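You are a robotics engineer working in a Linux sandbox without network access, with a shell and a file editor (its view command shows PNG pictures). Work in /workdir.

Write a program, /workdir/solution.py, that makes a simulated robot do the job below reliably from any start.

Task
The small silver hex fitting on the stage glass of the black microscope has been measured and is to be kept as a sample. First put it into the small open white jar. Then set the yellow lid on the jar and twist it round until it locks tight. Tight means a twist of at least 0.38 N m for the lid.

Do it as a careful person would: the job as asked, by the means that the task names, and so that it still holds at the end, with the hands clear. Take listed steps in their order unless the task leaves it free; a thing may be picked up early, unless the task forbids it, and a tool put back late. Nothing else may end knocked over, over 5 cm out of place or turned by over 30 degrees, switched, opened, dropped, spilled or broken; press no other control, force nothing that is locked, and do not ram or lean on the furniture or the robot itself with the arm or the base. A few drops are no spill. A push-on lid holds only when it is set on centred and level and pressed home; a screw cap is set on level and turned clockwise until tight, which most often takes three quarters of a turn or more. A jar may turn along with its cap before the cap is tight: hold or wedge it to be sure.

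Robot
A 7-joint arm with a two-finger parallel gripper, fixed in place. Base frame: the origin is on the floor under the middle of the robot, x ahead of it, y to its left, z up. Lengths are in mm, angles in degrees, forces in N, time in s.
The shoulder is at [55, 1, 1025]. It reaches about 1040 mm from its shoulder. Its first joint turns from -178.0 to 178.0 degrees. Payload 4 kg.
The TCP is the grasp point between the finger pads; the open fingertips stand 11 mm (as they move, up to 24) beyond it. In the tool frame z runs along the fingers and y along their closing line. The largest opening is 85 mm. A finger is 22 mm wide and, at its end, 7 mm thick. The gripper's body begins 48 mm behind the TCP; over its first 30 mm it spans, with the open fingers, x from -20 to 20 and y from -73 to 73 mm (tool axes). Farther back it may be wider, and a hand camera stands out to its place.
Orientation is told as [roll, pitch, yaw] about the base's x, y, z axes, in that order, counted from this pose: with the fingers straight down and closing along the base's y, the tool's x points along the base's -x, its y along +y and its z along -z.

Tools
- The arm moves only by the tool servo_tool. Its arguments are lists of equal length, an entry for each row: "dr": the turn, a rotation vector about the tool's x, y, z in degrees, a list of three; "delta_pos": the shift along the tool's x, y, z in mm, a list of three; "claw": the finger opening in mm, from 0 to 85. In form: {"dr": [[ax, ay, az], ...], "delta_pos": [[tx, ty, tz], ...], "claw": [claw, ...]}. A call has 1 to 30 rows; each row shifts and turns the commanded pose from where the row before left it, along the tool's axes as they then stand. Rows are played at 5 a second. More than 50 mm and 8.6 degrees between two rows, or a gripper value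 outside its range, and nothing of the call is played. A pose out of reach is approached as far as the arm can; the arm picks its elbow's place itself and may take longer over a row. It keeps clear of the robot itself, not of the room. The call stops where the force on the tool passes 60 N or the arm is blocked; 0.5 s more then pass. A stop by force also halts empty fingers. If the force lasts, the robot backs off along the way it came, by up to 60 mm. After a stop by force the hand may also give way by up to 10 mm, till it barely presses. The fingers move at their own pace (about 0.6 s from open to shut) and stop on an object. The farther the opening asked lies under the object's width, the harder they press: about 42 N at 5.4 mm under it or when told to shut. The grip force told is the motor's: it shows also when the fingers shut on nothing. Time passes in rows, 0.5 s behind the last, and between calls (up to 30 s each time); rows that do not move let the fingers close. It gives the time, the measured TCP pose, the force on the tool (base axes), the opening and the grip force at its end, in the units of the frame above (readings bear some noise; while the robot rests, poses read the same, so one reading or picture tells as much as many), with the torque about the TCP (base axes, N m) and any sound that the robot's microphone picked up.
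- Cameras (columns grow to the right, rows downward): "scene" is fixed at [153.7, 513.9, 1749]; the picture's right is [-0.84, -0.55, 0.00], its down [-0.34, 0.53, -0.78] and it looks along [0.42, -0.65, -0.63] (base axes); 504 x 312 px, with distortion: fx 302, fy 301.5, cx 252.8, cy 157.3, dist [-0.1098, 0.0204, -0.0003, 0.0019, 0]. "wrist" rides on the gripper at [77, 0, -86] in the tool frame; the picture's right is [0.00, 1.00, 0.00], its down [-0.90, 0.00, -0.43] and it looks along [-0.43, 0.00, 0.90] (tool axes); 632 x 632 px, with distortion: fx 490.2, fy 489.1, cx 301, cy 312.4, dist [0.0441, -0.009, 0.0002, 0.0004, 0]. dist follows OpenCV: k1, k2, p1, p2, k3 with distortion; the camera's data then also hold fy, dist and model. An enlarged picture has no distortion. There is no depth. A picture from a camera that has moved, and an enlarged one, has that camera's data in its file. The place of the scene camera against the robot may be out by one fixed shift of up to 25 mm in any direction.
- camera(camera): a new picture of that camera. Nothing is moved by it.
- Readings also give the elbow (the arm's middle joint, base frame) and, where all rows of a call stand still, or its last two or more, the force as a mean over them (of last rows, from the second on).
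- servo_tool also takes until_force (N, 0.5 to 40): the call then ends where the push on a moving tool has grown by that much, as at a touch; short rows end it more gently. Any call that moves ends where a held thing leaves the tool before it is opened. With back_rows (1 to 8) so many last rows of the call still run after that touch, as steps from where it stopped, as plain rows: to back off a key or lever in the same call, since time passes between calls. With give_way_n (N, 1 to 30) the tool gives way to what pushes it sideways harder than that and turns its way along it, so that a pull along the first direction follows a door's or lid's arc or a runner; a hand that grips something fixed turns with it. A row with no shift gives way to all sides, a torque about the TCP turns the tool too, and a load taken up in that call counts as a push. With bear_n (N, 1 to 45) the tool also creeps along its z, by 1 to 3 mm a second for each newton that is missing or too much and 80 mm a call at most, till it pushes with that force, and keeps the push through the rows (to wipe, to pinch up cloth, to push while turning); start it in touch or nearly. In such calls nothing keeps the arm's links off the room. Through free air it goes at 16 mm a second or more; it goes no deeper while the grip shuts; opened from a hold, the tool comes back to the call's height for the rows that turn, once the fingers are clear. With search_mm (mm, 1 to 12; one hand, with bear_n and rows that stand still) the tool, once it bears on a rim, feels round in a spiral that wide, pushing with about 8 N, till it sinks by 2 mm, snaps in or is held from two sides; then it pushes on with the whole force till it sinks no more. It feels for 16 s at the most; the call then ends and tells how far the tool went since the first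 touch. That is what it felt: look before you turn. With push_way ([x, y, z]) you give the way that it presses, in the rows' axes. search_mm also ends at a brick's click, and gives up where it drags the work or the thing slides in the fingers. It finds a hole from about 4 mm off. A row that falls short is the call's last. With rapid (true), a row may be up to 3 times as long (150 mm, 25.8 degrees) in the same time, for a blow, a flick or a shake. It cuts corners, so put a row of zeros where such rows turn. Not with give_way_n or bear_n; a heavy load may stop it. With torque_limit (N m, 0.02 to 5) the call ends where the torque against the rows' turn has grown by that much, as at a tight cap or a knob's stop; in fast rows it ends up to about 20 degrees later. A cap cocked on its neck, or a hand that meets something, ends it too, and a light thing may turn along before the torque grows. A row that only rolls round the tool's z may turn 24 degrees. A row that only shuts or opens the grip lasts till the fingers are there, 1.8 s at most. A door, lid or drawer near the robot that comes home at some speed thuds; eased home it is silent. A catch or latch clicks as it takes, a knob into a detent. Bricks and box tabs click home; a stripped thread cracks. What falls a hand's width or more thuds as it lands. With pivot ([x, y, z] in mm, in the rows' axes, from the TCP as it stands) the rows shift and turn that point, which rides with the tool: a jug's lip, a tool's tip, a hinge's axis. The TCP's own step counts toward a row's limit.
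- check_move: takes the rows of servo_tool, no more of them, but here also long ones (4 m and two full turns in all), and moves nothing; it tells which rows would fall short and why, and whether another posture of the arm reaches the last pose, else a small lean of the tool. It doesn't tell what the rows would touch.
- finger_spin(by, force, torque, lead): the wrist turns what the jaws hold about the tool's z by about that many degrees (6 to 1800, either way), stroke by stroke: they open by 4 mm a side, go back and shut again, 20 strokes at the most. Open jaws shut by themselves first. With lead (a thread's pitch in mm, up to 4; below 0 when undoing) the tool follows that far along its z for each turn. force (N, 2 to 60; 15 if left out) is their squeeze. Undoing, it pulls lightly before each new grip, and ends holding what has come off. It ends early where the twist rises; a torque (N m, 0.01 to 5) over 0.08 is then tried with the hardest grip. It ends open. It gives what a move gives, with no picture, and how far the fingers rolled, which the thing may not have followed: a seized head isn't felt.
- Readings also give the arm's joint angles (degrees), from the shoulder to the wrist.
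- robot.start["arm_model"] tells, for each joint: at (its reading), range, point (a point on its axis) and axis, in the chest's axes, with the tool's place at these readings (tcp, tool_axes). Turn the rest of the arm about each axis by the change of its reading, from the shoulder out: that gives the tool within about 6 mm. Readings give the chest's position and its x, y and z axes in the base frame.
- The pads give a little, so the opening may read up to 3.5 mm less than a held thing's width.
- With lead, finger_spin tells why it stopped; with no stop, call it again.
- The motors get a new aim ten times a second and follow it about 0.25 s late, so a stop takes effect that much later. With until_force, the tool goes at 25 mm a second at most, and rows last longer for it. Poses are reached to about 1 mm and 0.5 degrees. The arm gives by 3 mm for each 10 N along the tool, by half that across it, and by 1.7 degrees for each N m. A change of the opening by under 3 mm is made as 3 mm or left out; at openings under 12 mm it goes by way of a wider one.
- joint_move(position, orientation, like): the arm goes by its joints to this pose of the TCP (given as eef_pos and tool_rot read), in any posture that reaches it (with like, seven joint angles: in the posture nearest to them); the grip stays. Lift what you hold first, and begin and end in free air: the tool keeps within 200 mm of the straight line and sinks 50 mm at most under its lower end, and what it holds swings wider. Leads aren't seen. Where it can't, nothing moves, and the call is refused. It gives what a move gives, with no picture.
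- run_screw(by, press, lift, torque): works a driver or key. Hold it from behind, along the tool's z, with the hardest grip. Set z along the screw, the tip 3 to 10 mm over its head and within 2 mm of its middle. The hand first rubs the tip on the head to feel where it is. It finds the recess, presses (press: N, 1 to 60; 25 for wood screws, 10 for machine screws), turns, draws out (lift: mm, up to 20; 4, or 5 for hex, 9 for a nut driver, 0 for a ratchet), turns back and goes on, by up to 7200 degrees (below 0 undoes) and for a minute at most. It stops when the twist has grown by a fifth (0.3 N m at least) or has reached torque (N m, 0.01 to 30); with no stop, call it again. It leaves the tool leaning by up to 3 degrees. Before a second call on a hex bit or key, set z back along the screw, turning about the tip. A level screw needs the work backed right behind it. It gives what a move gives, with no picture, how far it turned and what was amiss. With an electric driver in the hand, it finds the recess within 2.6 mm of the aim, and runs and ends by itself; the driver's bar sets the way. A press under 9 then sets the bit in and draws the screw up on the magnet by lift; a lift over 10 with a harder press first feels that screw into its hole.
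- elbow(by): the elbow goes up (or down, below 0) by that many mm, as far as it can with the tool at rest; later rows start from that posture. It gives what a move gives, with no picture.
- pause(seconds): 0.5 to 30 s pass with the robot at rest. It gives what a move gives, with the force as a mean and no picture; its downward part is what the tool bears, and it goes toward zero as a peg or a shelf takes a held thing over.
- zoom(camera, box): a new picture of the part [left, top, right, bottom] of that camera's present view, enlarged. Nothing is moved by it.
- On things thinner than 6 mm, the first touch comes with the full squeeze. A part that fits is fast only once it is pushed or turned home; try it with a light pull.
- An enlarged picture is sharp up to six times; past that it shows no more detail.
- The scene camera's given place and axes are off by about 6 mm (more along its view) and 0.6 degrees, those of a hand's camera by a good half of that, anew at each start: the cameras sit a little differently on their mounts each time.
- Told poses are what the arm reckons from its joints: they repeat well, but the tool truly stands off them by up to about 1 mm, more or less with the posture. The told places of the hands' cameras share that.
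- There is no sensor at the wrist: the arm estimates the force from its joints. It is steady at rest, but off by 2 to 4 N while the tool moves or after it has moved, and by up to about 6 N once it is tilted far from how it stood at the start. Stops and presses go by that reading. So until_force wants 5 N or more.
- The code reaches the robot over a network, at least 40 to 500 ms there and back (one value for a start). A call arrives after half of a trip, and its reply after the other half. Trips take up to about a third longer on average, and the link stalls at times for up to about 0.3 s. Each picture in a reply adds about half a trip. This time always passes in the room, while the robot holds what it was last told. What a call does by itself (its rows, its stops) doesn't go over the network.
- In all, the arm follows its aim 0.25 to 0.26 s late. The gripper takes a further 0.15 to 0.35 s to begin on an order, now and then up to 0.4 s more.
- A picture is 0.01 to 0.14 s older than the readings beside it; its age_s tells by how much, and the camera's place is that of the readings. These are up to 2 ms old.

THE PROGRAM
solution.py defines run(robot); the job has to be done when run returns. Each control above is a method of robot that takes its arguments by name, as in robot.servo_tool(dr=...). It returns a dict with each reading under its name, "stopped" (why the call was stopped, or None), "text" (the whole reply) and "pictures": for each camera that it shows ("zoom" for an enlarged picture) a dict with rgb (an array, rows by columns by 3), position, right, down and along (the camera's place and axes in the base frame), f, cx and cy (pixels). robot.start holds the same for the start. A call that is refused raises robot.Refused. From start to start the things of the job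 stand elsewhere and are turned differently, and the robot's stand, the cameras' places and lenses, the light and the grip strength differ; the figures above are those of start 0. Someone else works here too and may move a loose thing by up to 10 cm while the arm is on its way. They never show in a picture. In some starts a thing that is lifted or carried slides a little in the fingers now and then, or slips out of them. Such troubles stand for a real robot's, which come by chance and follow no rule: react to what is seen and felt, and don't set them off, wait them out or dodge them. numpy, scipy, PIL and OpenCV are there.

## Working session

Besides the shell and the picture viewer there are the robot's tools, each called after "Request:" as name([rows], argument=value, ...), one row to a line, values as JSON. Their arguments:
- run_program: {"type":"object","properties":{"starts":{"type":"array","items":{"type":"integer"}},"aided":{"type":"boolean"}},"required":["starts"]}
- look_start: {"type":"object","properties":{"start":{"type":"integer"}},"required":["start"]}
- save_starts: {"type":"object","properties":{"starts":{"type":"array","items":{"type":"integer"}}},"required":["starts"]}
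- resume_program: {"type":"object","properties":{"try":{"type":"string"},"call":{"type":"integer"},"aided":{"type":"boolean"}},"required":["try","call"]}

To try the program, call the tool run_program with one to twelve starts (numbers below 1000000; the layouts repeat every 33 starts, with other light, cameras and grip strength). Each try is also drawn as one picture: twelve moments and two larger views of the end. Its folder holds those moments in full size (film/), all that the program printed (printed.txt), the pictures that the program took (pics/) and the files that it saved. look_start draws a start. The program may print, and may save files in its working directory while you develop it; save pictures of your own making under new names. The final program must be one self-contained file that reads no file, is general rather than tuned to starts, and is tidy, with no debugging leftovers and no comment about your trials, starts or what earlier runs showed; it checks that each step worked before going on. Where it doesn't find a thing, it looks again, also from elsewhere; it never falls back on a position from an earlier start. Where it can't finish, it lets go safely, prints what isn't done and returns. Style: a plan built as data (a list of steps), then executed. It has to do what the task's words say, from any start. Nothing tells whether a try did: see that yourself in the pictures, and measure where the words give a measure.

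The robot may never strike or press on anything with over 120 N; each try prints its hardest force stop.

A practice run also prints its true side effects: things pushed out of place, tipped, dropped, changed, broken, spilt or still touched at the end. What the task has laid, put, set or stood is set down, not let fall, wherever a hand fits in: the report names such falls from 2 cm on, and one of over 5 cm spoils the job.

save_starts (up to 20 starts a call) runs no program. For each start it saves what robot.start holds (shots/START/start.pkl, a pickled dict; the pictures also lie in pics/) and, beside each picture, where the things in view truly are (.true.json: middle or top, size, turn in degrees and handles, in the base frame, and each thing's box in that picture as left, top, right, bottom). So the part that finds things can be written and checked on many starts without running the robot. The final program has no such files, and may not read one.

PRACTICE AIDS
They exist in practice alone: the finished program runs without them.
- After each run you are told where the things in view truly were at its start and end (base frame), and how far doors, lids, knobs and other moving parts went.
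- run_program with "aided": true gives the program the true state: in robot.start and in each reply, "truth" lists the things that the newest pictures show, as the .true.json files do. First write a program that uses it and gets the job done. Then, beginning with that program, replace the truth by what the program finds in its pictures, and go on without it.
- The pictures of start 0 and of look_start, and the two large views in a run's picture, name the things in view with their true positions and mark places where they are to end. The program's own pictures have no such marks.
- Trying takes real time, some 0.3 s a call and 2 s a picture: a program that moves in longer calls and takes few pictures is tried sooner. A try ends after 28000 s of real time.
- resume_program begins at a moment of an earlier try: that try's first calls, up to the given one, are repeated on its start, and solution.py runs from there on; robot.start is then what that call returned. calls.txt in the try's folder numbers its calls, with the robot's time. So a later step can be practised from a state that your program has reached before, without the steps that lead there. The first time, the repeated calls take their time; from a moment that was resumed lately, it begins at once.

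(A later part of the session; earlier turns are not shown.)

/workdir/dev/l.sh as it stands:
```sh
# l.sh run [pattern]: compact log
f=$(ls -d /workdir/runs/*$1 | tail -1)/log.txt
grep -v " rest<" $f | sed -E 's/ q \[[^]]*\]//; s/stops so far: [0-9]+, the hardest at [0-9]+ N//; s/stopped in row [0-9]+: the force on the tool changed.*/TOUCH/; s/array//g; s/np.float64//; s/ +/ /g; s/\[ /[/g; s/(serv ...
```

```bash
cd /workdir && sh dev/l.sh 071_start2 . 200 | awk '/STEP wedge/{p=1} p' | head -90
```

```text
STEP wedge the jar call 131
132 t247 grip<carry_jar<wedge_jar [466.1 -384.2 1050.5] h158.6 t0.1 r-0.0 F [2.7 0.9 0.4] Tz -0.14 g 62.0 0.0 
133 t258 swing<go<carry_jar [431.2 -373.2 1084.8] h-21.2 t30.0 r0.1 F [1.8 0.6 -1.1] Tz -0.16 g 62.0 0.1 
135 PIC 24 carry_jar<wedge_jar<action fit[473, -385, 933]y98t0 jar[469, -387, 943]y-147t0 lid[469, -387, 968]y-105t0 REL 42
 find_lid [468.9 -385.2 968.5] [0.8, 0.7] 0.0s
136 t263 move<carry_jar<wedge_jar [430.4 -372.9 1034.1] h-21.2 t29.9 r-0.0 F [3.5 1.2 0.2] Tz -0.14 g 62.0 0.0 
138 PIC 25 carry_jar<wedge_jar<action fit[473, -385, 933]y98t0 jar[469, -387, 943]y-147t0 lid[469, -387, 968]y-105t0 REL 42
 find_lid [468.7 -385.2 968.5] [0.8, 0.7] 0.0s
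139 t268 move<settle<carry_jar [462.3 -382. 982.3] h-21.2 t29.9 r0.1 F [2.2 1.9 1.4] Tz -0.05 g 62.0 0.0 
140 t270 grip<take<carry_jar [462.2 -382. 982.7] h-21.3 t30.0 r0.1 F [2.4 2.1 1.4] Tz -0.1 g 46.8 41.3 
141 t270 move<carry_jar<wedge_jar [461.9 -381.4 993.9] h-21.1 t29.9 r0.1 F [3.3 2.6 -2. ] Tz -0.49 g 46.8 40.6 
142 t274 move<carry_jar<wedge_jar [286.2 -564.4 993.8] h-33.0 t30.2 r-0.3 F [1.8 2.4 -1.6] Tz -0.2 g 46.8 41.0 
143 t277 feel<lower_jar<wedge_jar [286. -564.4 982.5] h-33.0 t30.2 r-0.2 F [2.6 0.4 0.2] Tz -0.06 g 46.8 40.9 TOUCH
144 t278 move<wedge_jar<action [285.8 -564.1 986.4] h-33.0 t30.2 r-0.3 F [2.5 0.3 -2.9] Tz -0.19 g 46.8 41.2 
145 t281 feel<wedge_jar<action [296. -574.2 985.2] h-33.1 t29.9 r-0.3 F [1.8 1.2 -3.8] Tz -0.21 g 46.8 40.7 TOUCH
146 t283 feel<lower_jar<set_jar_down [296.1 -574.7 982.6] h-33.1 t30.3 r0.0 F [2.5 0.2 -0.9] Tz -0.24 g 46.8 40.8 TOUCH
147 t284 grip<release<set_jar_down [296.2 -574.7 982.6] h-33.1 t29.8 r-0.3 F [2.9 0. -1. ] Tz -0.12 g 62.0 0.0 
148 t286 move<set_jar_down<wedge_jar [270.8 -558.1 1034.4] h-33.1 t29.9 r-0.3 F [1.9 1.4 -0.3] Tz -0.15 g 62.0 0.0 
150 PIC 26 set_jar_down<wedge_jar<action fit[306, -579, 933]y86t0 jar[302, -580, 943]y-159t0 lid[302, -580, 968]y-117t0 REL 42
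 find_lid [302.2 -578.4 968.5] [0.8, 0.69] 0.0s
151 t289 move<set_jar_down<wedge_jar [270.6 -558. 1084.7] h-33.0 t29.8 r-0.3 F [3.1 0.4 -0.3] Tz -0.26 g 62.0 0.1 
STEP twist the lid tight call 151
152 t290 grip<tighten_lid<action [270.6 -558. 1084.2] h-33.1 t29.8 r-0.3 F [3.2 0.5 -0.4] Tz -0.26 g 62.0 0.1 
153 t291 swing<go<tighten_lid [270.7 -557.7 1153.9] h-33.1 t29.8 r-0.3 F [4.2 0. -2.3] Tz -0.31 g 62.0 0.0 
154 t301 swing<go<tighten_lid [322.9 -503.8 1039.9] h-141.4 t40.2 r-23.8 F [0. 0.8 1. ] Tz -0.09 g 62.0 0.1 
156 PIC 27 tighten_lid<action fit[306, -579, 933]y86t0 jar[302, -580, 943]y-159t0 lid[302, -580, 968]y-117t0 REL 42
 find_lid [301. -575.8 968.5] [0.8, 0.54] 0.0s
157 t305 grip<tighten_lid<action [322.6 -503.8 1039.9] h-141.6 t40.2 r-23.8 F [-0.1 0.7 0.9] Tz -0.08 g 0.0 32.5 
158 t308 move<settle<tighten_lid [308.4 -537.5 1001. ] h-142.1 t40.2 r-23.8 F [2. 2.5 1.5] Tz -0.25 g 0.0 33.1 
160 t312 feel<tighten_lid<action [308.8 -537.1 985.8] h-142.4 t39.6 r-23.5 F [-0.1 1.8 2.7] Tz -0.17 g 0.0 32.7 TOUCH
# probe [-1. -2. 1.2 3.2 4.1 0. ]
161 t314 twist<tighten_lid<action [307.3 -540.9 985.9] h-142.3 t40.2 r-23.7 F [-1.8 11.5 9.7] Tz -0.38 g 0.0 32.8 
# probe [-9.1 3.7 8.2 15.2 15.4 -0.2]
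162 t315 twist<tighten_lid<action [306.7 -543. 985.7] h-142.6 t40.6 r-23.8 F [-7.1 19.8 17.9] Tz -0.49 g 0.0 32.7 
# probe [-18.7 5.8 16.4 27.6 33.5 -0.1]
163 t316 twist<tighten_lid<action [305.8 -543.5 984.9] h-142.9 t41.0 r-24.1 F [-9.2 25.5 25.1] Tz -0.75 g 0.0 32.5 
# probe [-24.2 8.3 23.6 36.9 42.6 -0.7]
164 t317 twist<tighten_lid<action [305.4 -544.2 984. ] h-143.1 t41.3 r-24.2 F [-11.6 30.6 30.9] Tz -0.86 g 0.0 32.9 
# probe [-29.5 10.2 29.4 45. 51.8 -0.9]
165 t318 twist<tighten_lid<action [305.5 -543.7 981.9] h-143.3 t41.3 r-24.2 F [-12.6 35.1 31.8] Tz -0.88 g 0.0 33.1 
# probe [-33.4 12.7 30.3 49. 57.5 -1. ]
166 t319 twist<tighten_lid<action [307.1 -543.4 970.8] h-143.0 t40.7 r-23.8 F [-9.5 28.8 22.7] Tz -0.8 g 0.0 32.8 
# probe [-26.8 10.4 21.2 37.9 45.8 0.5]
167 t320 twist<tighten_lid<action [314. -553.2 959.5] h-142.0 t40.2 r-24.5 F [-1.3 8.2 13. ] Tz -0.1 g 0.0 32.3 
# probe [-6.4 1.7 11.5 15.4 11.7 10.2]
168 t321 twist<tighten_lid<action [315.5 -555.5 959. ] h-141.8 t40.2 r-24.8 F [-6.1 17.2 20.3] Tz 0.28 g 0.0 33.0 
# probe [-16.1 4.6 18.8 27.3 29.3 12.4]
169 t323 twist<tighten_lid<action [315.6 -555.7 958.9] h-141.7 t40.3 r-25.1 F [-8.9 25.4 26.6] Tz 0.45 g 0.0 32.7 
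# probe [-23.9 8.5 25.1 37.8 41.8 12.5]
170 t324 twist<tighten_lid<action [315.7 -555.9 958.8] h-141.5 t40.5 r-25.6 F [-11.6 32.6 32.7] Tz 0.6 g 0.0 32.2 
# probe [-30.9 11.6 31.2 47.6 53.4 12.7]
171 t325 twist<tighten_lid<action [315.7 -556. 958.7] h-141.4 t40.5 r-25.8 F [-13.7 36.1 37.3] Tz 0.7 g 0.0 32.5 
# probe [-34.9 12.6 35.8 53.7 60.7 12.7]
172 t326 twist<tighten_lid<action [315.8 -556. 958.6] h-141.3 t40.6 r-25.9 F [-11. 32.7 37.5] Tz 0.71 g 0.0 33.0 
# probe [-30.6 12.1 36. 51. 52.1 12.8]
173 t327 twist<tighten_lid<action [315.9 -556. 958.7] h-141.3 t40.7 r-26.0 F [-11.2 33.3 39.2] Tz 0.62 g 0.0 32.6 
# probe [-31.2 12.4 37.7 52.6 53. 12.9]
174 t328 twist<tighten_lid<action [315.9 -556. 958.7] h-141.3 t40.7 r-26.0 F [-12.2 35.2 39.5] Tz 0.71 g 0.0 32.7 
# probe [-33.2 13. 38. 54.3 56.7 12.9]
175 t329 twist<tighten_lid<action [315.9 -556. 958.7] h-141.2 t40.7 r-26.1 F [-11.7 33.7 40.1] Tz 0.69 g 0.0 32.3 
# probe [-31.8 12.3 38.6 53.7 54.4 12.9]
176 t330 twist<tighten_lid<action [315.9 -556. 958.7] h-141.3 t40.7 r-26.1 F [-11.6 33.5 40.3] Tz 0.71 g 0.0 33.0 
The lid bore a twist of 0.58 N m.
177 t332 unload<tighten_lid<action [315.3 -555.3 959.3] h-142.1 t40.2 r-24.7 F [2.1 -1.4 12.7] Tz 0.01 g 0.0 32.9 
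178 t333 unload<tighten_lid<action [314.8 -554.9 959.3] h-142.3 t40.0 r-24.2 F [2.3 -0.6 7.4] Tz -0.08 g 0.0 33.0 
179 t334 unload<tighten_lid<action [314.5 -553.7 959.6] h-142.2 t39.9 r-24.0 F [1. 0.3 3.6] Tz -0.24 g 0.0 32.4 
180 t335 move<tighten_lid<action [325.8 -516.5 1003.4] h-142.0 t39.9 r-23.7 F [1.7 0.9 0.3] Tz -0.42 g 0.0 33.0 
181 t337 grip<tighten_lid<action [325.8 -516.6 1003.2] h-142.0 t39.9 r-23.7 F [1.7 0.9 0.2] Tz -0.44 g 60.8 0.0 
183 PIC 28 tighten_lid<action fit[294, -591, 933]y94t0 jar[288, -595, 943]y-153t0 lid[288, -595, 968]y-117t0 REL 36
 find_lid [287.4 -590.2 968.5] [0.8, 0.56] 0.0s
twist the lid tight: the jar is not where it was
184 t340 recover [325.8 -516.6 1003.3] h-142.0 t39.9 r-23.7 F [1.7 0.9 0.2] Tz -0.43 g 60.8 0.0 
185 t343 back_off<recover [337.5 -485.6 1051.5] h-142.0 t39.9 r-23.7 F [1.6 0.2 -0.1] Tz -0.26 g 60.8 0.0 
STEP find the jar call 185
186 t345 grip<seek<locate_jar [337.1 -485.7 1051.3] h-142.0 t39.9 r-23.7 F [1.6 0.2 0. ] Tz -0.27 g 85.2 0.0 
187 t346 swing<go<seek [337.1 -485.6 1121.4] h-142.0 t39.8 r-23.7 F [0.6 0.1 1.8] Tz -0.33 g 85.2 0.2 
188 t352 swing<go<seek [299.3 -544.7 1073. ] h-87.4 t25.2 r-0.1 F [2. 1.1 -0.5] Tz -0.28 g 85.2 0.0 
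190 PIC 29 seek<locate_jar<action fit[294, -591, 933]y94t0 jar[288, -595, 943]y-153t0 lid[288, -595, 968]y-117t0 REL 36
 find_lid [288.2 -592.9 968.5] [0.75, 0.61] 0.0s
STEP twist the lid tight call 190
191 t355 grip<tighten_lid<action [299.4 -544.6 1073. ] h-87.4 t25.2 r-0.1 F [2. 1.2 -0.5] Tz -0.27 g 60.4 0.1 
192 t361 swing<go<tighten_lid [309.1 -518.5 1040.2] h-141.9 t39.7 r-23.4 F [1. 0.6 2.1] Tz -0.18 g 60.4 0.0 
194 PIC 30 tighten_lid<action fit[294, -591, 933]y94t0 jar[288, -595, 943]y-153t0 lid[288, -595, 968]y-117t0 REL 36
 find_lid [287.1 -591.4 968.5] [0.8, 0.53] 0.0s
195 t364 grip<tighten_lid<action [308.7 -518.5 1039.7] h-141.9 t40.0 r-23.6 F [2.5 1.2 2. ] Tz -0.25 g 0.0 32.7 
196 t367 move<settle<tighten_lid [294.8 -552.5 1000.8] h-141.9 t40.0 r-23.6 F [3. 2. 1.2] Tz -0.18 g 0.0 32.7 
198 t371 feel<tighten_lid<action [294.9 -552.2 987.1] h-141.9 t39.9 r-23.6 F [2.6 1.5 2.7] Tz -0.27 g 0.0 33.3 TOUCH
# probe [0.1 -0.6 1.5 4. 0.5 0. ]
199 t372 twist<tighten_lid<action [294.1 -556.1 987.9] h-142.2 t40.2 r-23.7 F [-2.4 11.5 10.9] Tz -0.45 g 0.0 33.2 
# probe [-10.6 2.9 9.7 16. 19.3 0.5]
```

```bash
cd /workdir && sh dev/l.sh 071_start9 . 200 | awk '/STEP wedge/{p=1} p' | head -130
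```

```text
STEP wedge the jar call 82
83 t172 grip<carry_jar<wedge_jar [518.2 143.7 1052.2] h-131.9 t0.1 r0.1 F [0.1 -0.3 0.2] Tz 0.12 g 61.6 0.1 
84 t183 swing<go<carry_jar [491.9 120. 1085.1] h42.0 t30.1 r-0.3 F [-1.2 -0.7 0.4] Tz -0.02 g 62.0 0.0 
86 PIC 15 carry_jar<wedge_jar<action fit[513, 148, 933]y126t0 jar[519, 145, 943]y147t0 lid[519, 145, 968]y-101t0 REL 112
 find_lid [519. 145.5 968.5] [0.8, 0.67] 0.0s
87 t188 move<carry_jar<wedge_jar [491.9 120.7 1034.4] h41.9 t30.0 r0.3 F [-0.8 -1. 0.1] Tz 0.29 g 62.0 0.0 
89 PIC 16 carry_jar<wedge_jar<action fit[513, 148, 933]y126t0 jar[519, 145, 943]y147t0 lid[519, 145, 968]y-101t0 REL 112
 find_lid [518.8 145.7 968.5] [0.8, 0.68] 0.0s
90 t193 move<settle<carry_jar [513.2 140.7 981.8] h42.0 t29.6 r-0.0 F [-1.2 -1.5 0. ] Tz 0.2 g 61.6 0.1 
91 t195 grip<take<carry_jar [513. 140.9 982.2] h42.1 t29.9 r-0.2 F [-0.4 -1.6 0.1] Tz 0.22 g 47.2 41.8 
92 t196 move<carry_jar<wedge_jar [513.2 140.5 994.5] h42.1 t29.9 r-0.2 F [0.3 -0.3 -1.5] Tz 0.17 g 47.2 42.1 
93 t200 move<carry_jar<wedge_jar [504.1 -151. 994.4] h12.1 t29.9 r0.1 F [0. -1.8 -1.2] Tz 0.04 g 47.2 41.8 
94 t203 feel<lower_jar<wedge_jar [504.3 -151.7 982.2] h12.1 t29.9 r0.1 F [-1.1 -0.7 1. ] Tz 0.1 g 47.2 41.3 TOUCH
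95 t204 move<wedge_jar<action [503.6 -151.5 986.1] h12.1 t29.9 r0.1 F [0.1 -1.4 -1.7] Tz 0.14 g 47.2 41.3 
96 t207 feel<wedge_jar<action [515.7 -150.3 985. ] h12.1 t29.3 r-0.3 F [-2.8 -1.2 -2.7] Tz 0.21 g 47.2 41.6 TOUCH
97 t209 feel<lower_jar<set_jar_down [515.8 -151.4 982.4] h12.0 t30.2 r0.1 F [-0.2 -1.3 -1. ] Tz 0.23 g 47.2 41.7 TOUCH
98 t210 grip<release<set_jar_down [515.8 -151.4 982.4] h12.1 t30.2 r0.1 F [0.3 -1.1 -1.2] Tz 0.24 g 62.0 0.1 
99 t211 move<set_jar_down<wedge_jar [486.3 -157.2 1034.4] h12.1 t30.2 r0.1 F [-0.2 -1.1 -0.2] Tz 0.01 g 62.0 0.0 
101 PIC 17 set_jar_down<wedge_jar<action fit[519, -145, 933]y96t0 jar[524, -150, 943]y117t0 lid[524, -150, 968]y-130t0 REL 113
 find_lid [523.5 -149.8 968.5] [0.8, 0.67] 0.0s
102 t214 move<set_jar_down<wedge_jar [487. -157.4 1084. ] h12.1 t30.2 r0.1 F [0.6 -0.9 1.5] Tz 0.19 g 62.0 0.0 
STEP twist the lid tight call 102
103 t216 grip<tighten_lid<action [487. -157.4 1083.7] h12.1 t30.2 r0.1 F [0.5 -1.1 1.3] Tz 0.2 g 59.3 0.0 
104 t218 swing<go<tighten_lid [487.2 -157.2 1153.9] h12.1 t30.2 r0.1 F [0.5 -1.1 -0.1] Tz 0.05 g 59.3 0.1 
105 t229 swing<go<tighten_lid [485.2 -82.9 1039.7] h-96.5 t39.9 r-23.4 F [2.4 -0.7 0.2] Tz -0.33 g 59.3 0.0 
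107 PIC 18 tighten_lid<action fit[519, -145, 933]y96t0 jar[524, -150, 943]y117t0 lid[524, -150, 968]y-130t0 REL 113
 find_lid [523.6 -149.4 968.5] [0.8, 0.5] 0.0s
108 t232 grip<tighten_lid<action [485.4 -82.1 1039.9] h-96.6 t40.0 r-23.6 F [2.6 -1.1 -0.3] Tz -0.28 g 0.0 34.0 
109 t235 move<settle<tighten_lid [501.5 -117.5 1000.9] h-97.1 t40.0 r-23.6 F [1.4 -1.2 0.8] Tz 0.09 g 0.0 33.6 
111 t239 feel<tighten_lid<action [501.4 -117. 993. ] h-97.1 t40.0 r-23.6 F [2.2 0.1 2.7] Tz -0.08 g 0.0 33.7 TOUCH
# probe [0.8 1.3 1.9 3.5 -3. 0. ]
112 t240 twist<tighten_lid<action [504. -118. 992.8] h-97.3 t40.1 r-23.7 F [-9.7 3.9 13.4] Tz -0.16 g 0.0 32.3 
# probe [-11.1 5.1 12.6 17. 18.2 1.9]
113 t241 twist<tighten_lid<action [506.1 -116.8 992.3] h-97.4 t40.4 r-23.9 F [-15.9 7.1 22.4] Tz -0.24 g 0.0 31.7 
# probe [-17.3 8.3 21.6 28.4 28. 4.3]
114 t242 twist<tighten_lid<action [511.4 -116.9 992. ] h-97.3 t40.8 r-24.3 F [-14.8 7.3 29.1] Tz -0.17 g 0.0 32.1 
# probe [-16.2 8.5 28.3 33.5 25.5 9. ]
115 t244 twist<tighten_lid<action [513.6 -116.5 991.6] h-97.4 t40.8 r-24.1 F [-20.8 10. 34.6] Tz -0.25 g 0.0 32.0 
# probe [-22.2 11.2 33.8 41.6 35.4 11.2]
116 t245 twist<tighten_lid<action [519.2 -115.8 990.5] h-97.3 t40.8 r-24.2 F [-17. 11.7 33.7] Tz -0.32 g 0.0 32.4 
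# probe [-18.4 12.9 32.9 39.5 25.6 16.5]
The lid bore a twist of 0.28 N m.
117 t246 unload<tighten_lid<action [518.2 -116.6 990.8] h-97.0 t40.2 r-23.9 F [-0.1 1.5 7.7] Tz 0.02 g 0.0 33.8 
118 t247 unload<tighten_lid<action [518.2 -116.9 991.2] h-97.1 t40.0 r-23.7 F [0.5 0.4 3.2] Tz 0.05 g 0.0 33.5 
119 t249 move<tighten_lid<action [501.3 -82.8 1036.1] h-97.1 t39.9 r-23.7 F [2.3 -1.2 0.3] Tz -0.13 g 0.0 34.2 
120 t251 grip<tighten_lid<action [501. -82.9 1035.6] h-97.1 t40.0 r-23.6 F [1.3 -1. 0.3] Tz -0.09 g 60.1 0.0 
122 PIC 19 tighten_lid<action fit[521, -153, 933]y83t0 jar[524, -159, 943]y103t0 lid[524, -159, 968]y-157t0 REL 100
 find_lid [523.5 -158. 968.5] [0.8, 0.5] 0.0s
STEP twist the lid tight call 122
123 t254 swing<go<tighten_lid [485.1 -91.4 1039.6] h-96.6 t40.0 r-23.6 F [1.7 -1.4 1.1] Tz -0.08 g 60.1 0.0 
125 PIC 20 tighten_lid<action fit[521, -153, 933]y83t0 jar[524, -159, 943]y103t0 lid[524, -159, 968]y-157t0 REL 100
 find_lid [523.4 -157.9 968.5] [0.8, 0.51] 0.0s
126 t257 grip<tighten_lid<action [485.2 -91.2 1039.7] h-96.6 t40.0 r-23.6 F [1.8 -1.5 1.1] Tz -0.07 g 0.0 33.2 
127 t260 move<settle<tighten_lid [501.7 -125.1 1001.1] h-97.1 t40.0 r-23.6 F [2.5 -1.3 1.4] Tz -0.17 g 0.0 33.6 
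129 t264 feel<tighten_lid<action [502.5 -124.8 991.7] h-97.0 t40.0 r-23.6 F [2.4 -1.4 1.7] Tz -0.1 g 0.0 33.7 TOUCH
# probe [-0. -0.1 0.2 3.3 0.1 0. ]
130 t265 twist<tighten_lid<action [503.4 -125.9 991.2] h-97.2 t40.2 r-23.7 F [-7.4 2.9 13.3] Tz -0.26 g 0.0 33.9 
# probe [-9.8 4.2 11.8 15.5 16.4 0.3]
131 t266 twist<tighten_lid<action [504.2 -126. 991. ] h-97.5 t40.5 r-23.8 F [-17. 5.7 24. ] Tz -0.4 g 0.0 34.0 
# probe [-19.4 7. 22.5 30. 33.8 1. ]
132 t267 twist<tighten_lid<action [504.8 -126.5 990.6] h-97.7 t40.7 r-23.8 F [-23.8 9.2 33.1] Tz -0.49 g 0.0 31.5 
# probe [-26.2 10.5 31.6 41.8 44.6 1.3]
133 t268 twist<tighten_lid<action [505.5 -126.7 990.4] h-97.8 t40.8 r-23.8 F [-26.9 10.3 36.8] Tz -0.6 g 0.0 31.6 
# probe [-29.3 11.6 35.3 46.7 50. 1.9]
134 t269 twist<tighten_lid<action [505.9 -127.2 990. ] h-97.8 t41.0 r-23.9 F [-29.9 11.7 40.6] Tz -0.63 g 0.0 32.1 
# probe [-32.3 13. 39.1 51.8 54.9 2. ]
135 t270 twist<tighten_lid<action [506.6 -127.6 989.9] h-97.9 t41.0 r-23.9 F [-29.8 10.7 40.8] Tz -0.69 g 0.0 32.0 
# probe [-32.2 12. 39.3 51.6 55.7 2.5]
136 t271 twist<tighten_lid<action [506.8 -127.7 989.5] h-97.9 t41.1 r-23.9 F [-28.8 9.8 40.8] Tz -0.64 g 0.0 32.3 
# probe [-31.2 11.1 39.3 50.9 54.5 2.6]
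137 t272 twist<tighten_lid<action [507.2 -128.1 989.5] h-97.9 t41.0 r-23.9 F [-30.4 11.2 41.7] Tz -0.67 g 0.0 32.3 
# probe [-32.8 12.5 40.2 52.8 56.4 2.8]
138 t273 twist<tighten_lid<action [507.5 -128.7 989.4] h-98.0 t41.1 r-23.9 F [-28.6 10.4 41.4] Tz -0.76 g 0.0 31.5 
# probe [-31. 11.7 39.9 51.4 53.5 2.8]
139 t274 twist<tighten_lid<action [507.7 -129. 989.4] h-98.0 t41.1 r-23.8 F [-29.6 10.5 41.4] Tz -0.75 g 0.0 31.8 
# probe [-32. 11.8 39.9 52. 55.5 2.8]
140 t275 twist<tighten_lid<action [508.1 -129.4 989.3] h-98.0 t41.1 r-23.8 F [-29.4 10.7 41.2] Tz -0.78 g 0.0 31.6 
# probe [-31.8 12. 39.7 51.7 54.8 3. ]
141 t276 twist<tighten_lid<action [508.6 -129.5 989.2] h-97.9 t41.1 r-23.8 F [-29.5 11.8 41.3] Tz -0.78 g 0.0 32.2 
# probe [-31.9 13.1 39.8 52.1 53.9 3.4]
142 t277 twist<tighten_lid<action [510.3 -128.3 988.5] h-97.9 t41.1 r-23.9 F [-27.1 11.9 39.3] Tz -0.74 g 0.0 31.9 
# probe [-29.5 13.2 37.8 49.2 48.8 5.5]
143 t278 twist<tighten_lid<action [512.6 -127.5 988.2] h-97.8 t41.2 r-23.9 F [-27.5 13.2 39.8] Tz -0.68 g 0.0 31.3 
# probe [-29.9 14.5 38.3 50.1 48.3 7.9]
144 t280 twist<tighten_lid<action [521. -129.6 973.6] h-97.2 t40.2 r-23.9 F [-0.5 -0.7 3. ] Tz -0.01 g 0.0 34.3 stopped in row 1: the force on the tool passed its limit at 60 N (the readings are from 
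The lid bore a twist of 0.56 N m.
145 t281 move<tighten_lid<action [504.4 -93.9 1019.3] h-97.2 t40.1 r-23.7 F [1.7 -2.3 -0.3] Tz -0.15 g 0.0 33.8 
146 t283 grip<tighten_lid<action [504.4 -94.1 1019.1] h-97.2 t40.1 r-23.7 F [1.7 -2.2 -0.3] Tz -0.15 g 60.1 0.1 
148 PIC 21 tighten_lid<action fit[519, -170, 933]y96t0 jar[523, -178, 943]y121t0 lid[523, -178, 968]y-140t0 REL 99
 find_lid [522. -177.1 968.5] [0.8, 0.5] 0.0s
twist the lid tight: the jar is not where it was
149 t286 recover [504.4 -94.2 1019.1] h-97.2 t40.1 r-23.7 F [1.8 -2.4 -0.3] Tz -0.16 g 60.1 0.1 
150 t290 back_off<recover [490.5 -64.3 1066.8] h-97.2 t40.1 r-23.7 F [2.2 -2. 0.6] Tz 0.05 g 60.1 0.0 
STEP find the jar call 150
151 t291 grip<seek<locate_jar [490.4 -64.6 1066.7] h-97.2 t40.1 r-23.7 F [2.3 -2.1 0.7] Tz 0.04 g 85.0 0.0 
152 t299 swing<go<seek [495.7 -143.1 1073.3] h-29.0 t24.9 r-0.1 F [1.1 -1.1 0.3] Tz 0.09 g 85.0 0.1 
154 PIC 22 seek<locate_jar<action fit[519, -170, 933]y96t0 jar[523, -178, 943]y121t0 lid[523, -178, 968]y-140t0 REL 99
 find_lid [522.5 -178.3 968.5] [0.75, 0.57] 0.0s
STEP wedge the jar call 154
155 t303 grip<carry_jar<wedge_jar [495.8 -143. 1073.2] h-28.9 t24.9 r-0.1 F [0.8 -1.3 0.3] Tz 0.1 g 60.1 0.0 
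156 t309 swing<go<carry_jar [350.1 -41.7 1069.8] h52.0 t9.9 r0.2 F [-0.3 -0.6 -0.2] Tz -0.03 g 60.1 0.0 
157 t314 swing<go<carry_jar [454.2 -192.9 1046. ] h12.2 t70.0 r0.0 F [0.8 -0.8 1.3] Tz 0.36 g 60.1 0.1 
159 PIC 23 carry_jar<wedge_jar<action fit[519, -170, 933]y96t0 jar[523, -178, 943]y121t0 lid[523, -178, 968]y-140t0 REL 99
 find_lid [523.8 -178.1 968.5] [0.8, 0.51] 0.0s
160 t318 move<carry_jar<wedge_jar [454.8 -192.5 995.1] h11.7 t70.0 r-0.0 F [0.4 -1.8 0.5] Tz 0.63 g 60.1 0.0 
162 PIC 24 carry_jar<wedge_jar<action fit[519, -170, 933]y96t0 jar[523, -178, 943]y121t0 lid[523, -178, 968]y-140t0 REL 99
 find_lid [523.5 -177.8 968.5] [0.8, 0.5] 0.0s
163 t324 move<settle<carry_jar [510.6 -180.7 974.9] h11.9 t70.0 r-0.1 F [0. -3. 0.5] Tz 0.76 g 60.1 0.2 
164 t325 grip<take<carry_jar [510.5 -180.7 975.2] h11.9 t70.0 r-0.1 F [0. -3.1 0.5] Tz 0.78 g 46.4 41.1 
165 t326 move<carry_jar<wedge_jar [510.2 -180.6 987. ] h11.9 t69.9 r-0.1 F [-1.1 -2.4 -1.8] Tz 0.67 g 46.4 41.6 
166 t329 move<carry_jar<wedge_jar [497.9 -153.6 987.1] h18.3 t70.1 r-0.0 F [0. -1. 0.] Tz 0.32 g 46.4 41.5 
167 t331 feel<lower_jar<wedge_jar [498. -154.3 974.9] h18.3 t70.1 r-0.0 F [0.8 -0.8 0.4] Tz 0.39 g 46.4 41.7 TOUCH
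168 t332 move<wedge_jar<action [498. -154.3 978.9] h18.3 t70.1 r-0.0 F [0.3 -1.6 -0.8] Tz 0.41 g 46.4 41.9 
169 t335 feel<wedge_jar<action [511.3 -153.6 978.3] h18.3 t70.0 r-0.1 F [-2.7 -1.5 -0.9] Tz 0.48 g 46.4 41.7 TOUCH
170 t337 feel<lower_jar<set_jar_down [511.9 -154.2 975.2] h18.3 t70.1 r-0.0 F [-0.8 -1.4 2.2] Tz 0.37 g 46.4 41.5 TOUCH
171 t338 grip<release<set_jar_down [511.9 -154.2 975.2] h18.3 t70.1 r-0.0 F [-0.7 -1.1 2.1] Tz 0.37 g 61.6 0.0 
172 t339 move<set_jar_down<wedge_jar [458.3 -171.8 995.7] h18.3 t70.1 r-0.0 F [-0.1 -1.2 0.1] Tz 0.63 g 61.6 0.1 
174 PIC 25 set_jar_down<wedge_jar<action fit[519, -143, 933]y102t0 jar[524, -150, 943]y128t0 lid[524, -150, 968]y-134t0 REL 98
 find_lid [524.4 -149.9 968.5] [0.8, 0.49] 0.0s
175 t342 move<set_jar_down<wedge_jar [458.3 -171.5 1045.6] h18.3 t70.1 r0.0 F [0.3 -2.7 0.4] Tz 0.74 g 61.6 0.0 
STEP twist the lid tight call 175
176 t344 grip<tighten_lid<action [458.2 -171.5 1045.2] h18.2 t70.1 r0.0 F [0.4 -2.8 0.5] Tz 0.77 g 61.6 0.1 
177 t349 swing<go<tighten_lid [350.1 -41.4 1070.5] h51.6 t10.1 r-0.2 F [-0.3 -1. -0.7] Tz 0.09 g 61.6 0.1 
178 t354 swing<go<tighten_lid [349.9 -41.9 1070.1] h-8.4 t9.8 r-0.0 F [0.4 -1.3 -0.7] Tz 0.22 g 61.6 0.0 
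179 t362 swing<go<tighten_lid [485.6 -83.2 1040.2] h-96.7 t39.9 r-23.6 F [1.1 -2.8 0.6] Tz 0.09 g 61.6 0.0 
181 PIC 26 tighten_lid<action fit[519, -143, 933]y102t0 jar[524, -150, 943]y128t0 lid[524, -150, 968]y-134t0 REL 98
 find_lid [523.5 -149.9 968.5] [0.8, 0.51] 0.0s
182 t365 grip<tighten_lid<action [485.6 -82.8 1040.2] h-96.9 t39.9 r-23.6 F [1.9 -2.5 0.9] Tz 0.02 g 0.0 33.5 
183 t368 move<settle<tighten_lid [502. -117.1 1001.3] h-96.6 t40.0 r-23.7 F [2.2 -1. 0. ] Tz -0.14 g 0.0 33.3 
185 t372 feel<tighten_lid<action [502.8 -117.3 992.7] h-96.6 t40.0 r-23.7 F [1.8 -2.3 1.1] Tz -0.07 g 0.0 33.9 TOUCH
```

```bash
cd /workdir && sh dev/l.sh 071_start12 . 190 | awk '/STEP make room/{p=1} p' | head -135; tail -20 runs/071_start12/log.txt | cut -c1-200
```

```text
STEP make room round the jar call 50
51 t98 grip<carry_jar<move_jar [540.6 308.6 1076. ] h-7.6 t15.0 r-0.0 F [-3.9 1.3 2.7] Tz 0.06 g 60.1 0.0 
52 t100 swing<go<carry_jar [466. 275.8 1084.8] h0.6 t30.0 r0.0 F [1.2 -0.7 0.7] Tz 0.16 g 60.1 0.0 
54 PIC 16 carry_jar<move_jar<make_room<action fit[705, 17, 1155]y160t0 jar[504, 276, 943]y-21t0 lid[500, 515, 921]y-90t0
 find_jar [503.2 275.8 972. ] [0.8] 0.1s
55 t104 move<carry_jar<move_jar [466.2 276. 1034.3] h0.6 t29.9 r0.0 F [-2.2 -1.2 2.7] Tz 0.25 g 60.1 0.1 
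57 PIC 17 carry_jar<move_jar<make_room<action fit[705, 17, 1155]y160t0 jar[504, 276, 943]y-21t0 lid[500, 515, 921]y-90t0
 find_jar [504.1 276.3 972. ] [0.77] 0.1s
58 t108 move<settle<carry_jar [497.4 276.2 981.8] h0.6 t30.0 r0.0 F [-0.5 0.8 1.4] Tz 0.02 g 60.1 0.1 
59 t110 grip<take<carry_jar [496.5 276.1 982. ] h1.1 t30.0 r0.0 F [0.9 0.3 1.6] Tz -0.02 g 0.0 26.2 
60 t111 grip<take<carry_jar [496.5 276.1 982. ] h1.1 t30.0 r0.0 F [0.9 0.3 1.6] Tz -0.03 g 60.3 0.0 
make room round the jar: the fingers did not shut on the jar
61 t113 recover [496.5 276.1 982. ] h1.1 t30.0 r0.0 F [1. 0.3 1.6] Tz -0.02 g 60.3 0.1 
62 t116 back_off<recover [472.1 276.1 1035.9] h1.1 t30.0 r0.0 F [1. -0.5 0.7] Tz 0.18 g 60.3 0.0 
STEP find the jar call 62
63 t117 grip<seek<locate_jar [472.1 276.1 1035.8] h1.0 t30.0 r-0.0 F [0.9 -0.6 0.8] Tz 0.2 g 85.3 0.1 
64 t120 swing<go<seek [501.8 278.5 1076. ] h-48.2 t15.0 r-0.2 F [0.6 -1.5 0.2] Tz 0.07 g 85.3 0.2 
66 PIC 18 seek<locate_jar<action fit[705, 17, 1155]y160t0 jar[491, 343, 943]y-21t0 lid[500, 515, 921]y-90t0
 find_jar [490.5 343.1 972. ] [0.77] 0.5s
STEP find the fitting call 66
67 t123 swing<go<seek [502. 278. 1145.4] h-48.1 t15.0 r-0.2 F [0.4 2.3 1.4] Tz 0.02 g 85.3 0.0 
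68 t126 swing<go<seek [514.1 208. 1240.2] h-20.4 t50.1 r-0.2 F [0.7 0.5 1.2] Tz -0.07 g 85.3 0.0 
69 t128 swing<go<seek [568.3 93.2 1241.6] h-20.4 t64.9 r-0.3 F [0.8 2.6 0.8] Tz -0.28 g 85.3 0.1 
71 PIC 19 seek<locate_fitting<action fit[705, 17, 1155]y160t0 jar[491, 343, 943]y-21t0
 find_glass (([688.8, 47.9, 0. ]), (0.2)) [0.74, 0.6, 0.13, 0.47] 0.4s
 pick_out_fitting (([705.2, 16.1, 1155. ]), 'axis', ([0., 0.])) [0.73] 1.8s
STEP take the fitting call 71
72 t133 grip<grasp_fitting<take_fitting [568.2 93.6 1241.6] h-20.4 t64.9 r-0.2 F [0.8 2.7 0.9] Tz -0.28 g 38.4 0.1 
73 t139 swing<go<grasp_fitting [519.7 7.1 1240.1] h0.7 t9.9 r0.3 F [-1.3 1.4 1.3] Tz 0.01 g 38.4 0.1 
74 t144 swing<go<grasp_fitting [651.3 -17.5 1197.8] h31.3 t64.9 r-0.0 F [-1.1 1.6 3.1] Tz -0.29 g 38.4 0.1 
76 PIC 20 grasp_fitting<take_fitting<action fit[705, 17, 1155]y160t0 jar[491, 343, 943]y-21t0
 find_fitting (([704.7, 17.1, 1155. ]), 'axis', ([0., 0.])) [0.69, 0.0] 0.4s
77 t147 move<grasp_fitting<take_fitting [670.3 -3.6 1186.9] h31.4 t64.9 r-0.0 F [-0.9 0.6 2.5] Tz -0.05 g 38.4 0.0 
78 t149 move<settle<grasp_fitting [692.5 10. 1174.1] h31.9 t64.9 r-0.1 F [-1.5 -0.3 1.4] Tz 0.09 g 38.4 0.0 
79 t150 grip<take<grasp_fitting [692.4 9.9 1174. ] h31.9 t65.4 r0.0 F [-0.9 -0.3 1.9] Tz 0.08 g 20.0 33.4 
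80 t151 move<grasp_fitting<take_fitting [692.4 9.8 1179.3] h31.8 t65.4 r0.0 F [-0.9 -0.1 0.3] Tz 0.03 g 20.0 33.3 
81 t152 move<grasp_fitting<take_fitting [654.1 -14.4 1199.9] h31.9 t65.4 r-0.0 F [-1.7 1. 1. ] Tz -0.06 g 20.0 33.6 
STEP put the fitting into the jar call 81
82 t158 move<go<bottle_fitting [458.7 243.9 1030.5] h71.8 t65.2 r-0.0 F [-0.7 0.8 0.2] Tz -0.04 g 19.6 34.0 
84 PIC 21 bottle_fitting<action fit[463, 257, 1006]y-154t2 jar[491, 343, 943]y-21t0 lid[500, 515, 921]y-90t0
 find_jar [489.5 342.4 972. ] [0.79] 0.1s
85 t160 move<settle<bottle_fitting [485. 329.5 1021.8] h71.9 t65.2 r-0.1 F [-1.4 0.5 0.6] Tz -0.06 g 19.6 33.5 
87 PIC 22 bottle_fitting<action fit[490, 343, 995]y-154t2 jar[491, 343, 943]y-21t0 lid[500, 515, 921]y-90t0
 jar_shows True [0.79] 0.0s
88 t165 feel<bottle_fitting<action [485.4 330.3 993.9] h71.8 t65.2 r-0.1 F [-1.3 1.1 1.8] Tz -0.16 g 19.6 34.0 
89 t166 grip<bottle_fitting<action [485.4 330.3 994. ] h71.9 t65.2 r-0.1 F [-1.5 1.1 2.4] Tz -0.18 g 31.6 0.0 
90 t168 move<bottle_fitting<action [485.6 329.6 1064.1] h71.9 t65.2 r-0.0 F [-0.3 1.4 -1.5] Tz -0.15 g 32.1 0.1 
91 t170 grip<look_down_on_jar<bottle_fitting [485.6 329.6 1064. ] h71.8 t65.2 r-0.0 F [-0.3 1.5 -1.6] Tz -0.15 g 61.6 0.0 
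92 t177 swing<go<look_down_on_jar [454.6 314.6 1099.8] h38.6 t0.2 r-0.1 F [-1.4 0.5 3.1] Tz 0.02 g 62.0 0.2 
93 t179 swing<go<look_down_on_jar [453.9 314.8 1029.9] h38.6 t0.0 r0.0 F [1.6 3.5 1.6] Tz 0.2 g 62.0 0.1 
95 PIC 23 look_down_on_jar<bottle_fitting<action fit[490, 372, 933]y-151t0 jar[493, 365, 943]y-21t0 lid[500, 515, 921]y-90t0
 find_jar [491.9 365. 972. ] [0.8] 0.1s
put the fitting into the jar: the jar is not where it was
96 t181 recover [454. 314.7 1030.1] h38.6 t0.1 r0.0 F [1.6 3.4 1.6] Tz 0.2 g 62.0 0.1 
STEP find the jar call 96
97 t183 grip<seek<locate_jar [454. 314.7 1030.1] h38.6 t0.1 r0.0 F [1.7 3.5 1.6] Tz 0.19 g 85.3 0.0 
98 t186 swing<go<seek [488.6 339. 1076.5] h73.6 t14.8 r-0.1 F [0.2 1.3 1.9] Tz 0.03 g 85.3 0.1 
100 PIC 24 seek<locate_jar<action fit[490, 372, 933]y-151t0 jar[493, 365, 943]y-21t0 lid[500, 515, 921]y-90t0
 find_jar [492.4 363.8 972. ] [0.79] 0.4s
STEP find the fitting call 100
101 t189 grip<look_down_on_jar<locate_fitting [488.6 339.1 1076.2] h73.6 t14.7 r-0.1 F [0. 1.1 1.9] Tz 0.02 g 62.4 0.0 
102 t192 swing<go<look_down_on_jar [458.1 335.2 1029.7] h39.9 t0.2 r-0.1 F [-0.5 1.9 1.4] Tz 0.09 g 62.4 0.2 
104 PIC 25 look_down_on_jar<locate_fitting<action fit[490, 372, 933]y-151t0 jar[493, 365, 943]y-21t0 lid[500, 515, 921]y-90t0
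 find_jar [492.1 364.9 972. ] [0.8] 0.1s
 jar_is_filled True [0.15] 0.0s
STEP take the lid call 104
105 t195 swing<go<take_lid [448. 455. 1074.5] h49.3 t20.1 r-0.1 F [-0.4 1. 1.6] Tz -0.08 g 62.4 0.0 
106 t196 swing<go<take_lid [463.9 473.2 1007.9] h49.3 t20.0 r-0.1 F [0.1 0.6 1.4] Tz 0.04 g 62.4 0.0 
108 PIC 26 take_lid<action fit[490, 372, 933]y-151t0 jar[493, 365, 943]y-21t0 lid[500, 515, 921]y-90t0
 find_lid [499.7 514.5 921.5] [0.8, 0.58] 0.0s
109 t198 move<take_lid<action [488.4 501.1 970.1] h49.3 t20.0 r-0.1 F [0.3 2.1 1.9] Tz 0.09 g 62.4 0.0 
110 t200 move<settle<take_lid [496. 510.6 938.4] h49.6 t19.8 r0.2 F [0.8 2.3 2.5] Tz -0.05 g 62.4 0.2 
111 t202 grip<take<take_lid [496. 510.5 938.7] h49.6 t19.8 r0.2 F [0.8 2.2 2.4] Tz -0.04 g 47.2 34.1 
112 t203 move<take_lid<action [482.5 495.2 1000.6] h49.6 t19.8 r0.2 F [1.1 0.3 -0.1] Tz 0.16 g 47.2 33.5 
STEP set the lid on the jar call 112
113 t207 move<go<set_lid_on [500.3 315.4 1031.6] h99.6 t19.7 r0.3 F [-0.2 2.4 1. ] Tz 0.17 g 47.2 33.7 
115 PIC 27 set_lid_on<action fit[490, 372, 933]y-151t0 jar[493, 365, 943]y-21t0 lid[500, 321, 1015]y-40t0 REL -19
 find_held_lid (([499.6, 321.2, 1016.4]), 'axis', ([-0. , 0.1])) [0.5] 0.3s
 find_jar [492.6 364.5 972. ] [0.79] 0.1s
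116 t210 move<set_lid_on<action [493.9 358.7 1007.6] h99.6 t19.7 r0.2 F [-0.4 0.8 0.6] Tz -0.09 g 47.2 33.4 
118 PIC 28 set_lid_on<action fit[490, 372, 933]y-151t0 jar[493, 365, 943]y-21t0 lid[493, 365, 991]y-40t0 REL -19
 find_held_lid (([492.7, 366.5, 996.3]), 'axis', ([-0. , 0.1])) [0.43] 0.3s
119 t212 move<settle<set_lid_on [493.3 357.9 995.7] h99.7 t20.5 r0.4 F [0.8 2. 4.9] Tz 0.14 g 47.2 33.7 
120 t213 move<settle<set_lid_on [493.7 357.7 995.9] h99.9 t19.9 r0.3 F [-1. 3. 7.4] Tz 0.12 g 47.2 33.8 
121 t214 feel<set_lid_on<action [494.1 354.9 988. ] h99.7 t19.3 r0.0 F [0.7 2.4 2.7] Tz 0.21 g 47.2 33.4 TOUCH
122 t231 set_lid_on<action [493.4 355.5 988. ] h100.2 t19.5 r0.7 F [-0.5 0.9 10. ] Tz -0.01 g 47.2 33.4 the tool went since the first touch: [-1.5, -1.0, 0.1]
set the lid on the jar: the lid does not go over the jar's neck
123 t232 unload<recover [492.6 355.8 987.8] h98.9 t19.5 r0.1 F [-0.3 0.1 3.9] Tz -0.06 g 47.2 34.0 
124 t234 recover [492.4 356. 987.8] h98.9 t19.5 r0.1 F [-0.4 0.3 3.9] Tz -0.07 g 47.2 33.7 
125 t236 back_off<recover [491. 355.3 1016. ] h98.9 t19.4 r-0.1 F [0. 0.9 -0.6] Tz -0.22 g 47.2 33.6 
STEP set the lid on the jar call 125
126 t237 move<go<set_lid_on [500.9 311.9 1025.9] h99.0 t19.8 r-0.2 F [-1.4 1.3 -0.4] Tz -0.09 g 47.2 33.5 
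128 PIC 29 set_lid_on<action fit[498, 323, 971]y-151t0 jar[500, 318, 981]y-20t0 lid[500, 318, 1009]y-40t0 REL -20
 find_held_lid (([499.8, 319.2, 1012.9]), 'axis', ([-0.3, 4. ])) [0.49] 0.3s
 find_jar None [0.14] 0.1s
set the lid on the jar: the jar is not where it was
129 t240 recover [500.9 312.1 1026. ] h98.9 t19.8 r-0.1 F [-1.4 1.1 -0.5] Tz -0.06 g 47.2 33.8 
STEP find the jar call 129
130 t245 move<go<seek [476.7 360.4 1075. ] h15.2 t20.0 r0.1 F [0.7 1.7 2.5] Tz -0.13 g 47.2 33.7 
132 PIC 30 seek<locate_jar<action fit[487, 365, 1020]y125t0 jar[483, 362, 1030]y-103t0 lid[482, 362, 1058]y-124t1 REL -21
 find_jar None [0.22] 0.3s
133 t248 move<go<seek [563.2 438.3 1073.8] h30.8 t19.7 r0.0 F [0.5 0.6 0.5] Tz 0.13 g 47.2 34.0 
135 PIC 31 seek<locate_jar<action fit[572, 446, 1019]y141t0 jar[568, 441, 1029]y-88t0 lid[568, 441, 1057]y-108t0 REL -20
 find_jar None [0.15] 0.4s
136 t252 move<go<seek [525. 620.6 1060.1] h42.4 t40.1 r0.2 F [0.4 0.4 -0.8] Tz 0.1 g 47.2 33.5 
138 PIC 32 seek<locate_jar<action fit[536, 632, 1008]y151t20 jar[541, 635, 1020]y-75t20 lid[533, 628, 1046]y-95t20 REL -20
 find_jar None [0.17] 0.3s
139 t256 move<go<seek [476.2 298.5 1059. ] h7.3 t40.0 r-0.2 F [-1.2 2.4 0.6] Tz -0.27 g 47.2 34.3 
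141 PIC 33 seek<locate_jar<action fit[491, 302, 1006]y115t20 jar[496, 301, 1018]y-110t20 lid[487, 300, 1045]y-131t20 REL -21
 find_jar None [0.15] 0.4s
142 t261 move<go<seek [712.6 441. 1059.1] h23.2 t39.9 r0.2 F [1.4 2.2 1.5] Tz 0.04 g 47.2 33.6 
144 PIC 34 seek<locate_jar<action fit[726, 448, 1007]y132t20 jar[731, 449, 1019]y-94t20 lid[723, 445, 1046]y-114t20 REL -20
 find_jar None [0.12] 0.4s
145 t266 move<go<seek [526.4 751.6 1027.6] h80.6 t59.7 r0.0 F [-2.4 2. 0.4] Tz -0.5 g 47.2 33.8 
147 PIC 35 seek<locate_jar<action fit[531, 784, 983]y-174t40 jar[532, 784, 996]y-32t40 lid[529, 767, 1018]y-51t40 REL -19
 find_jar None [0.17] 0.5s
148 t272 move<go<seek [471. 272.9 1043. ] h75.5 t49.9 r0.1 F [-1.4 1.5 1.6] Tz -0.25 g 47.2 34.0 
150 PIC 36 seek<locate_jar<action fit[477, 297, 994]y-178t30 jar[478, 300, 1007]y-40t30 lid[475, 286, 1031]y-59t30 REL -19
 find_jar None [0.14] 0.3s
151 t278 move<go<seek [543.5 385.6 1059.6] h60.7 t39.8 r-0.1 F [0.4 1. 1.9] Tz 0.08 g 47.2 33.6 
153 PIC 37 seek<locate_jar<action fit[550, 400, 1006]y169t20 jar[553, 404, 1019]y-57t20 lid[549, 396, 1045]y-77t20 REL -20
 find_jar None [0.15] 0.4s
154 t282 move<go<seek [554.9 600.2 1059.2] h72.3 t39.7 r0.0 F [-0.7 0.8 0.3] Tz -0.16 g 47.2 33.9 
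156 PIC 38 seek<locate_jar<action fit[559, 615, 1007]y-179t20 jar[561, 619, 1019]y-45t20 lid[558, 610, 1045]y-65t20 REL -20
 find_jar None [0.17] 0.5s
157 t287 move<go<seek [478.3 298.9 1059.9] h7.2 t39.7 r0.2 F [1. 1.8 1.7] Tz -0.04 g 47.2 33.7 
159 PIC 39 seek<locate_jar<action fit[493, 302, 1007]y116t20 jar[499, 302, 1019]y-110t20 lid[489, 301, 1046]y-130t20 REL -20
 find_jar None [0.15] 0.4s
160 t292 move<go<seek [722. 426. 1059.6] h38.3 t40.0 r-0.1 F [-0.5 0.2 1. ] Tz 0.03 g 47.2 33.4 
162 PIC 40 seek<locate_jar<action fit[734, 435, 1007]y146t20 jar[738, 438, 1020]y-79t20 lid[731, 432, 1046]y-99t20 REL -20
 find_jar None [0.15] 0.4s
163 t298 move<go<seek [528.6 751.6 1028. ] h80.7 t59.8 r-0.2 F [0.9 3.2 0.4] Tz 0.08 g 47.2 33.7 
165 PIC 41 seek<locate_jar<action fit[533, 785, 982]y-174t40 jar[533, 785, 995]y-32t40 lid[530, 767, 1017]y-51t40 REL -19
 find_jar None [0.17] 0.3s
166 t305 move<go<seek [419.9 424. 1045.5] h-39.7 t49.9 r-0.1 F [0.4 3.1 1.1] Tz -0.1 g 47.2 33.4 
    find_jar None [0.16] 0.3s
find the jar: the jar is not to be seen
239 t411 servo recover [ 526.6  753.9 1027.6] h80.6 t59.0 r0.2 F [-1.1 -0.6 -1.7] Tz -0.08 g 47.2 33.9 q [ 30  68 -68  48  49  31  12] 
Traceback (most recent call last):
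  File "solution.py", line 1584, in run
    try: _run(Spy())
         ~~~~^^^^^^^
  File "solution.py", line 1489, in run
    job.give_up()
    ~~~~~~~~~~~^^
  File "solution.py", line 1077, in give_up
    self.put_aside()
    ~~~~~~~~~~~~~~^^
  File "solution.py", line 1035, in put_aside
    spot = max(spots, key=lambda spot: min(130, *(apart(spot, other) for other in self.others(name)))
  File "solution.py", line 1035, in <lambda>
    spot = max(spots, key=lambda spot: min(130, *(apart(spot, other) for other in self.others(name)))
                                       ~~~^^^^^^^^^^^^^^^^^^^^^^^^^^^^^^^^^^^^^^^^^^^^^^^^^^^^^^^^^^^
TypeError: 'int' object is not iterable
```

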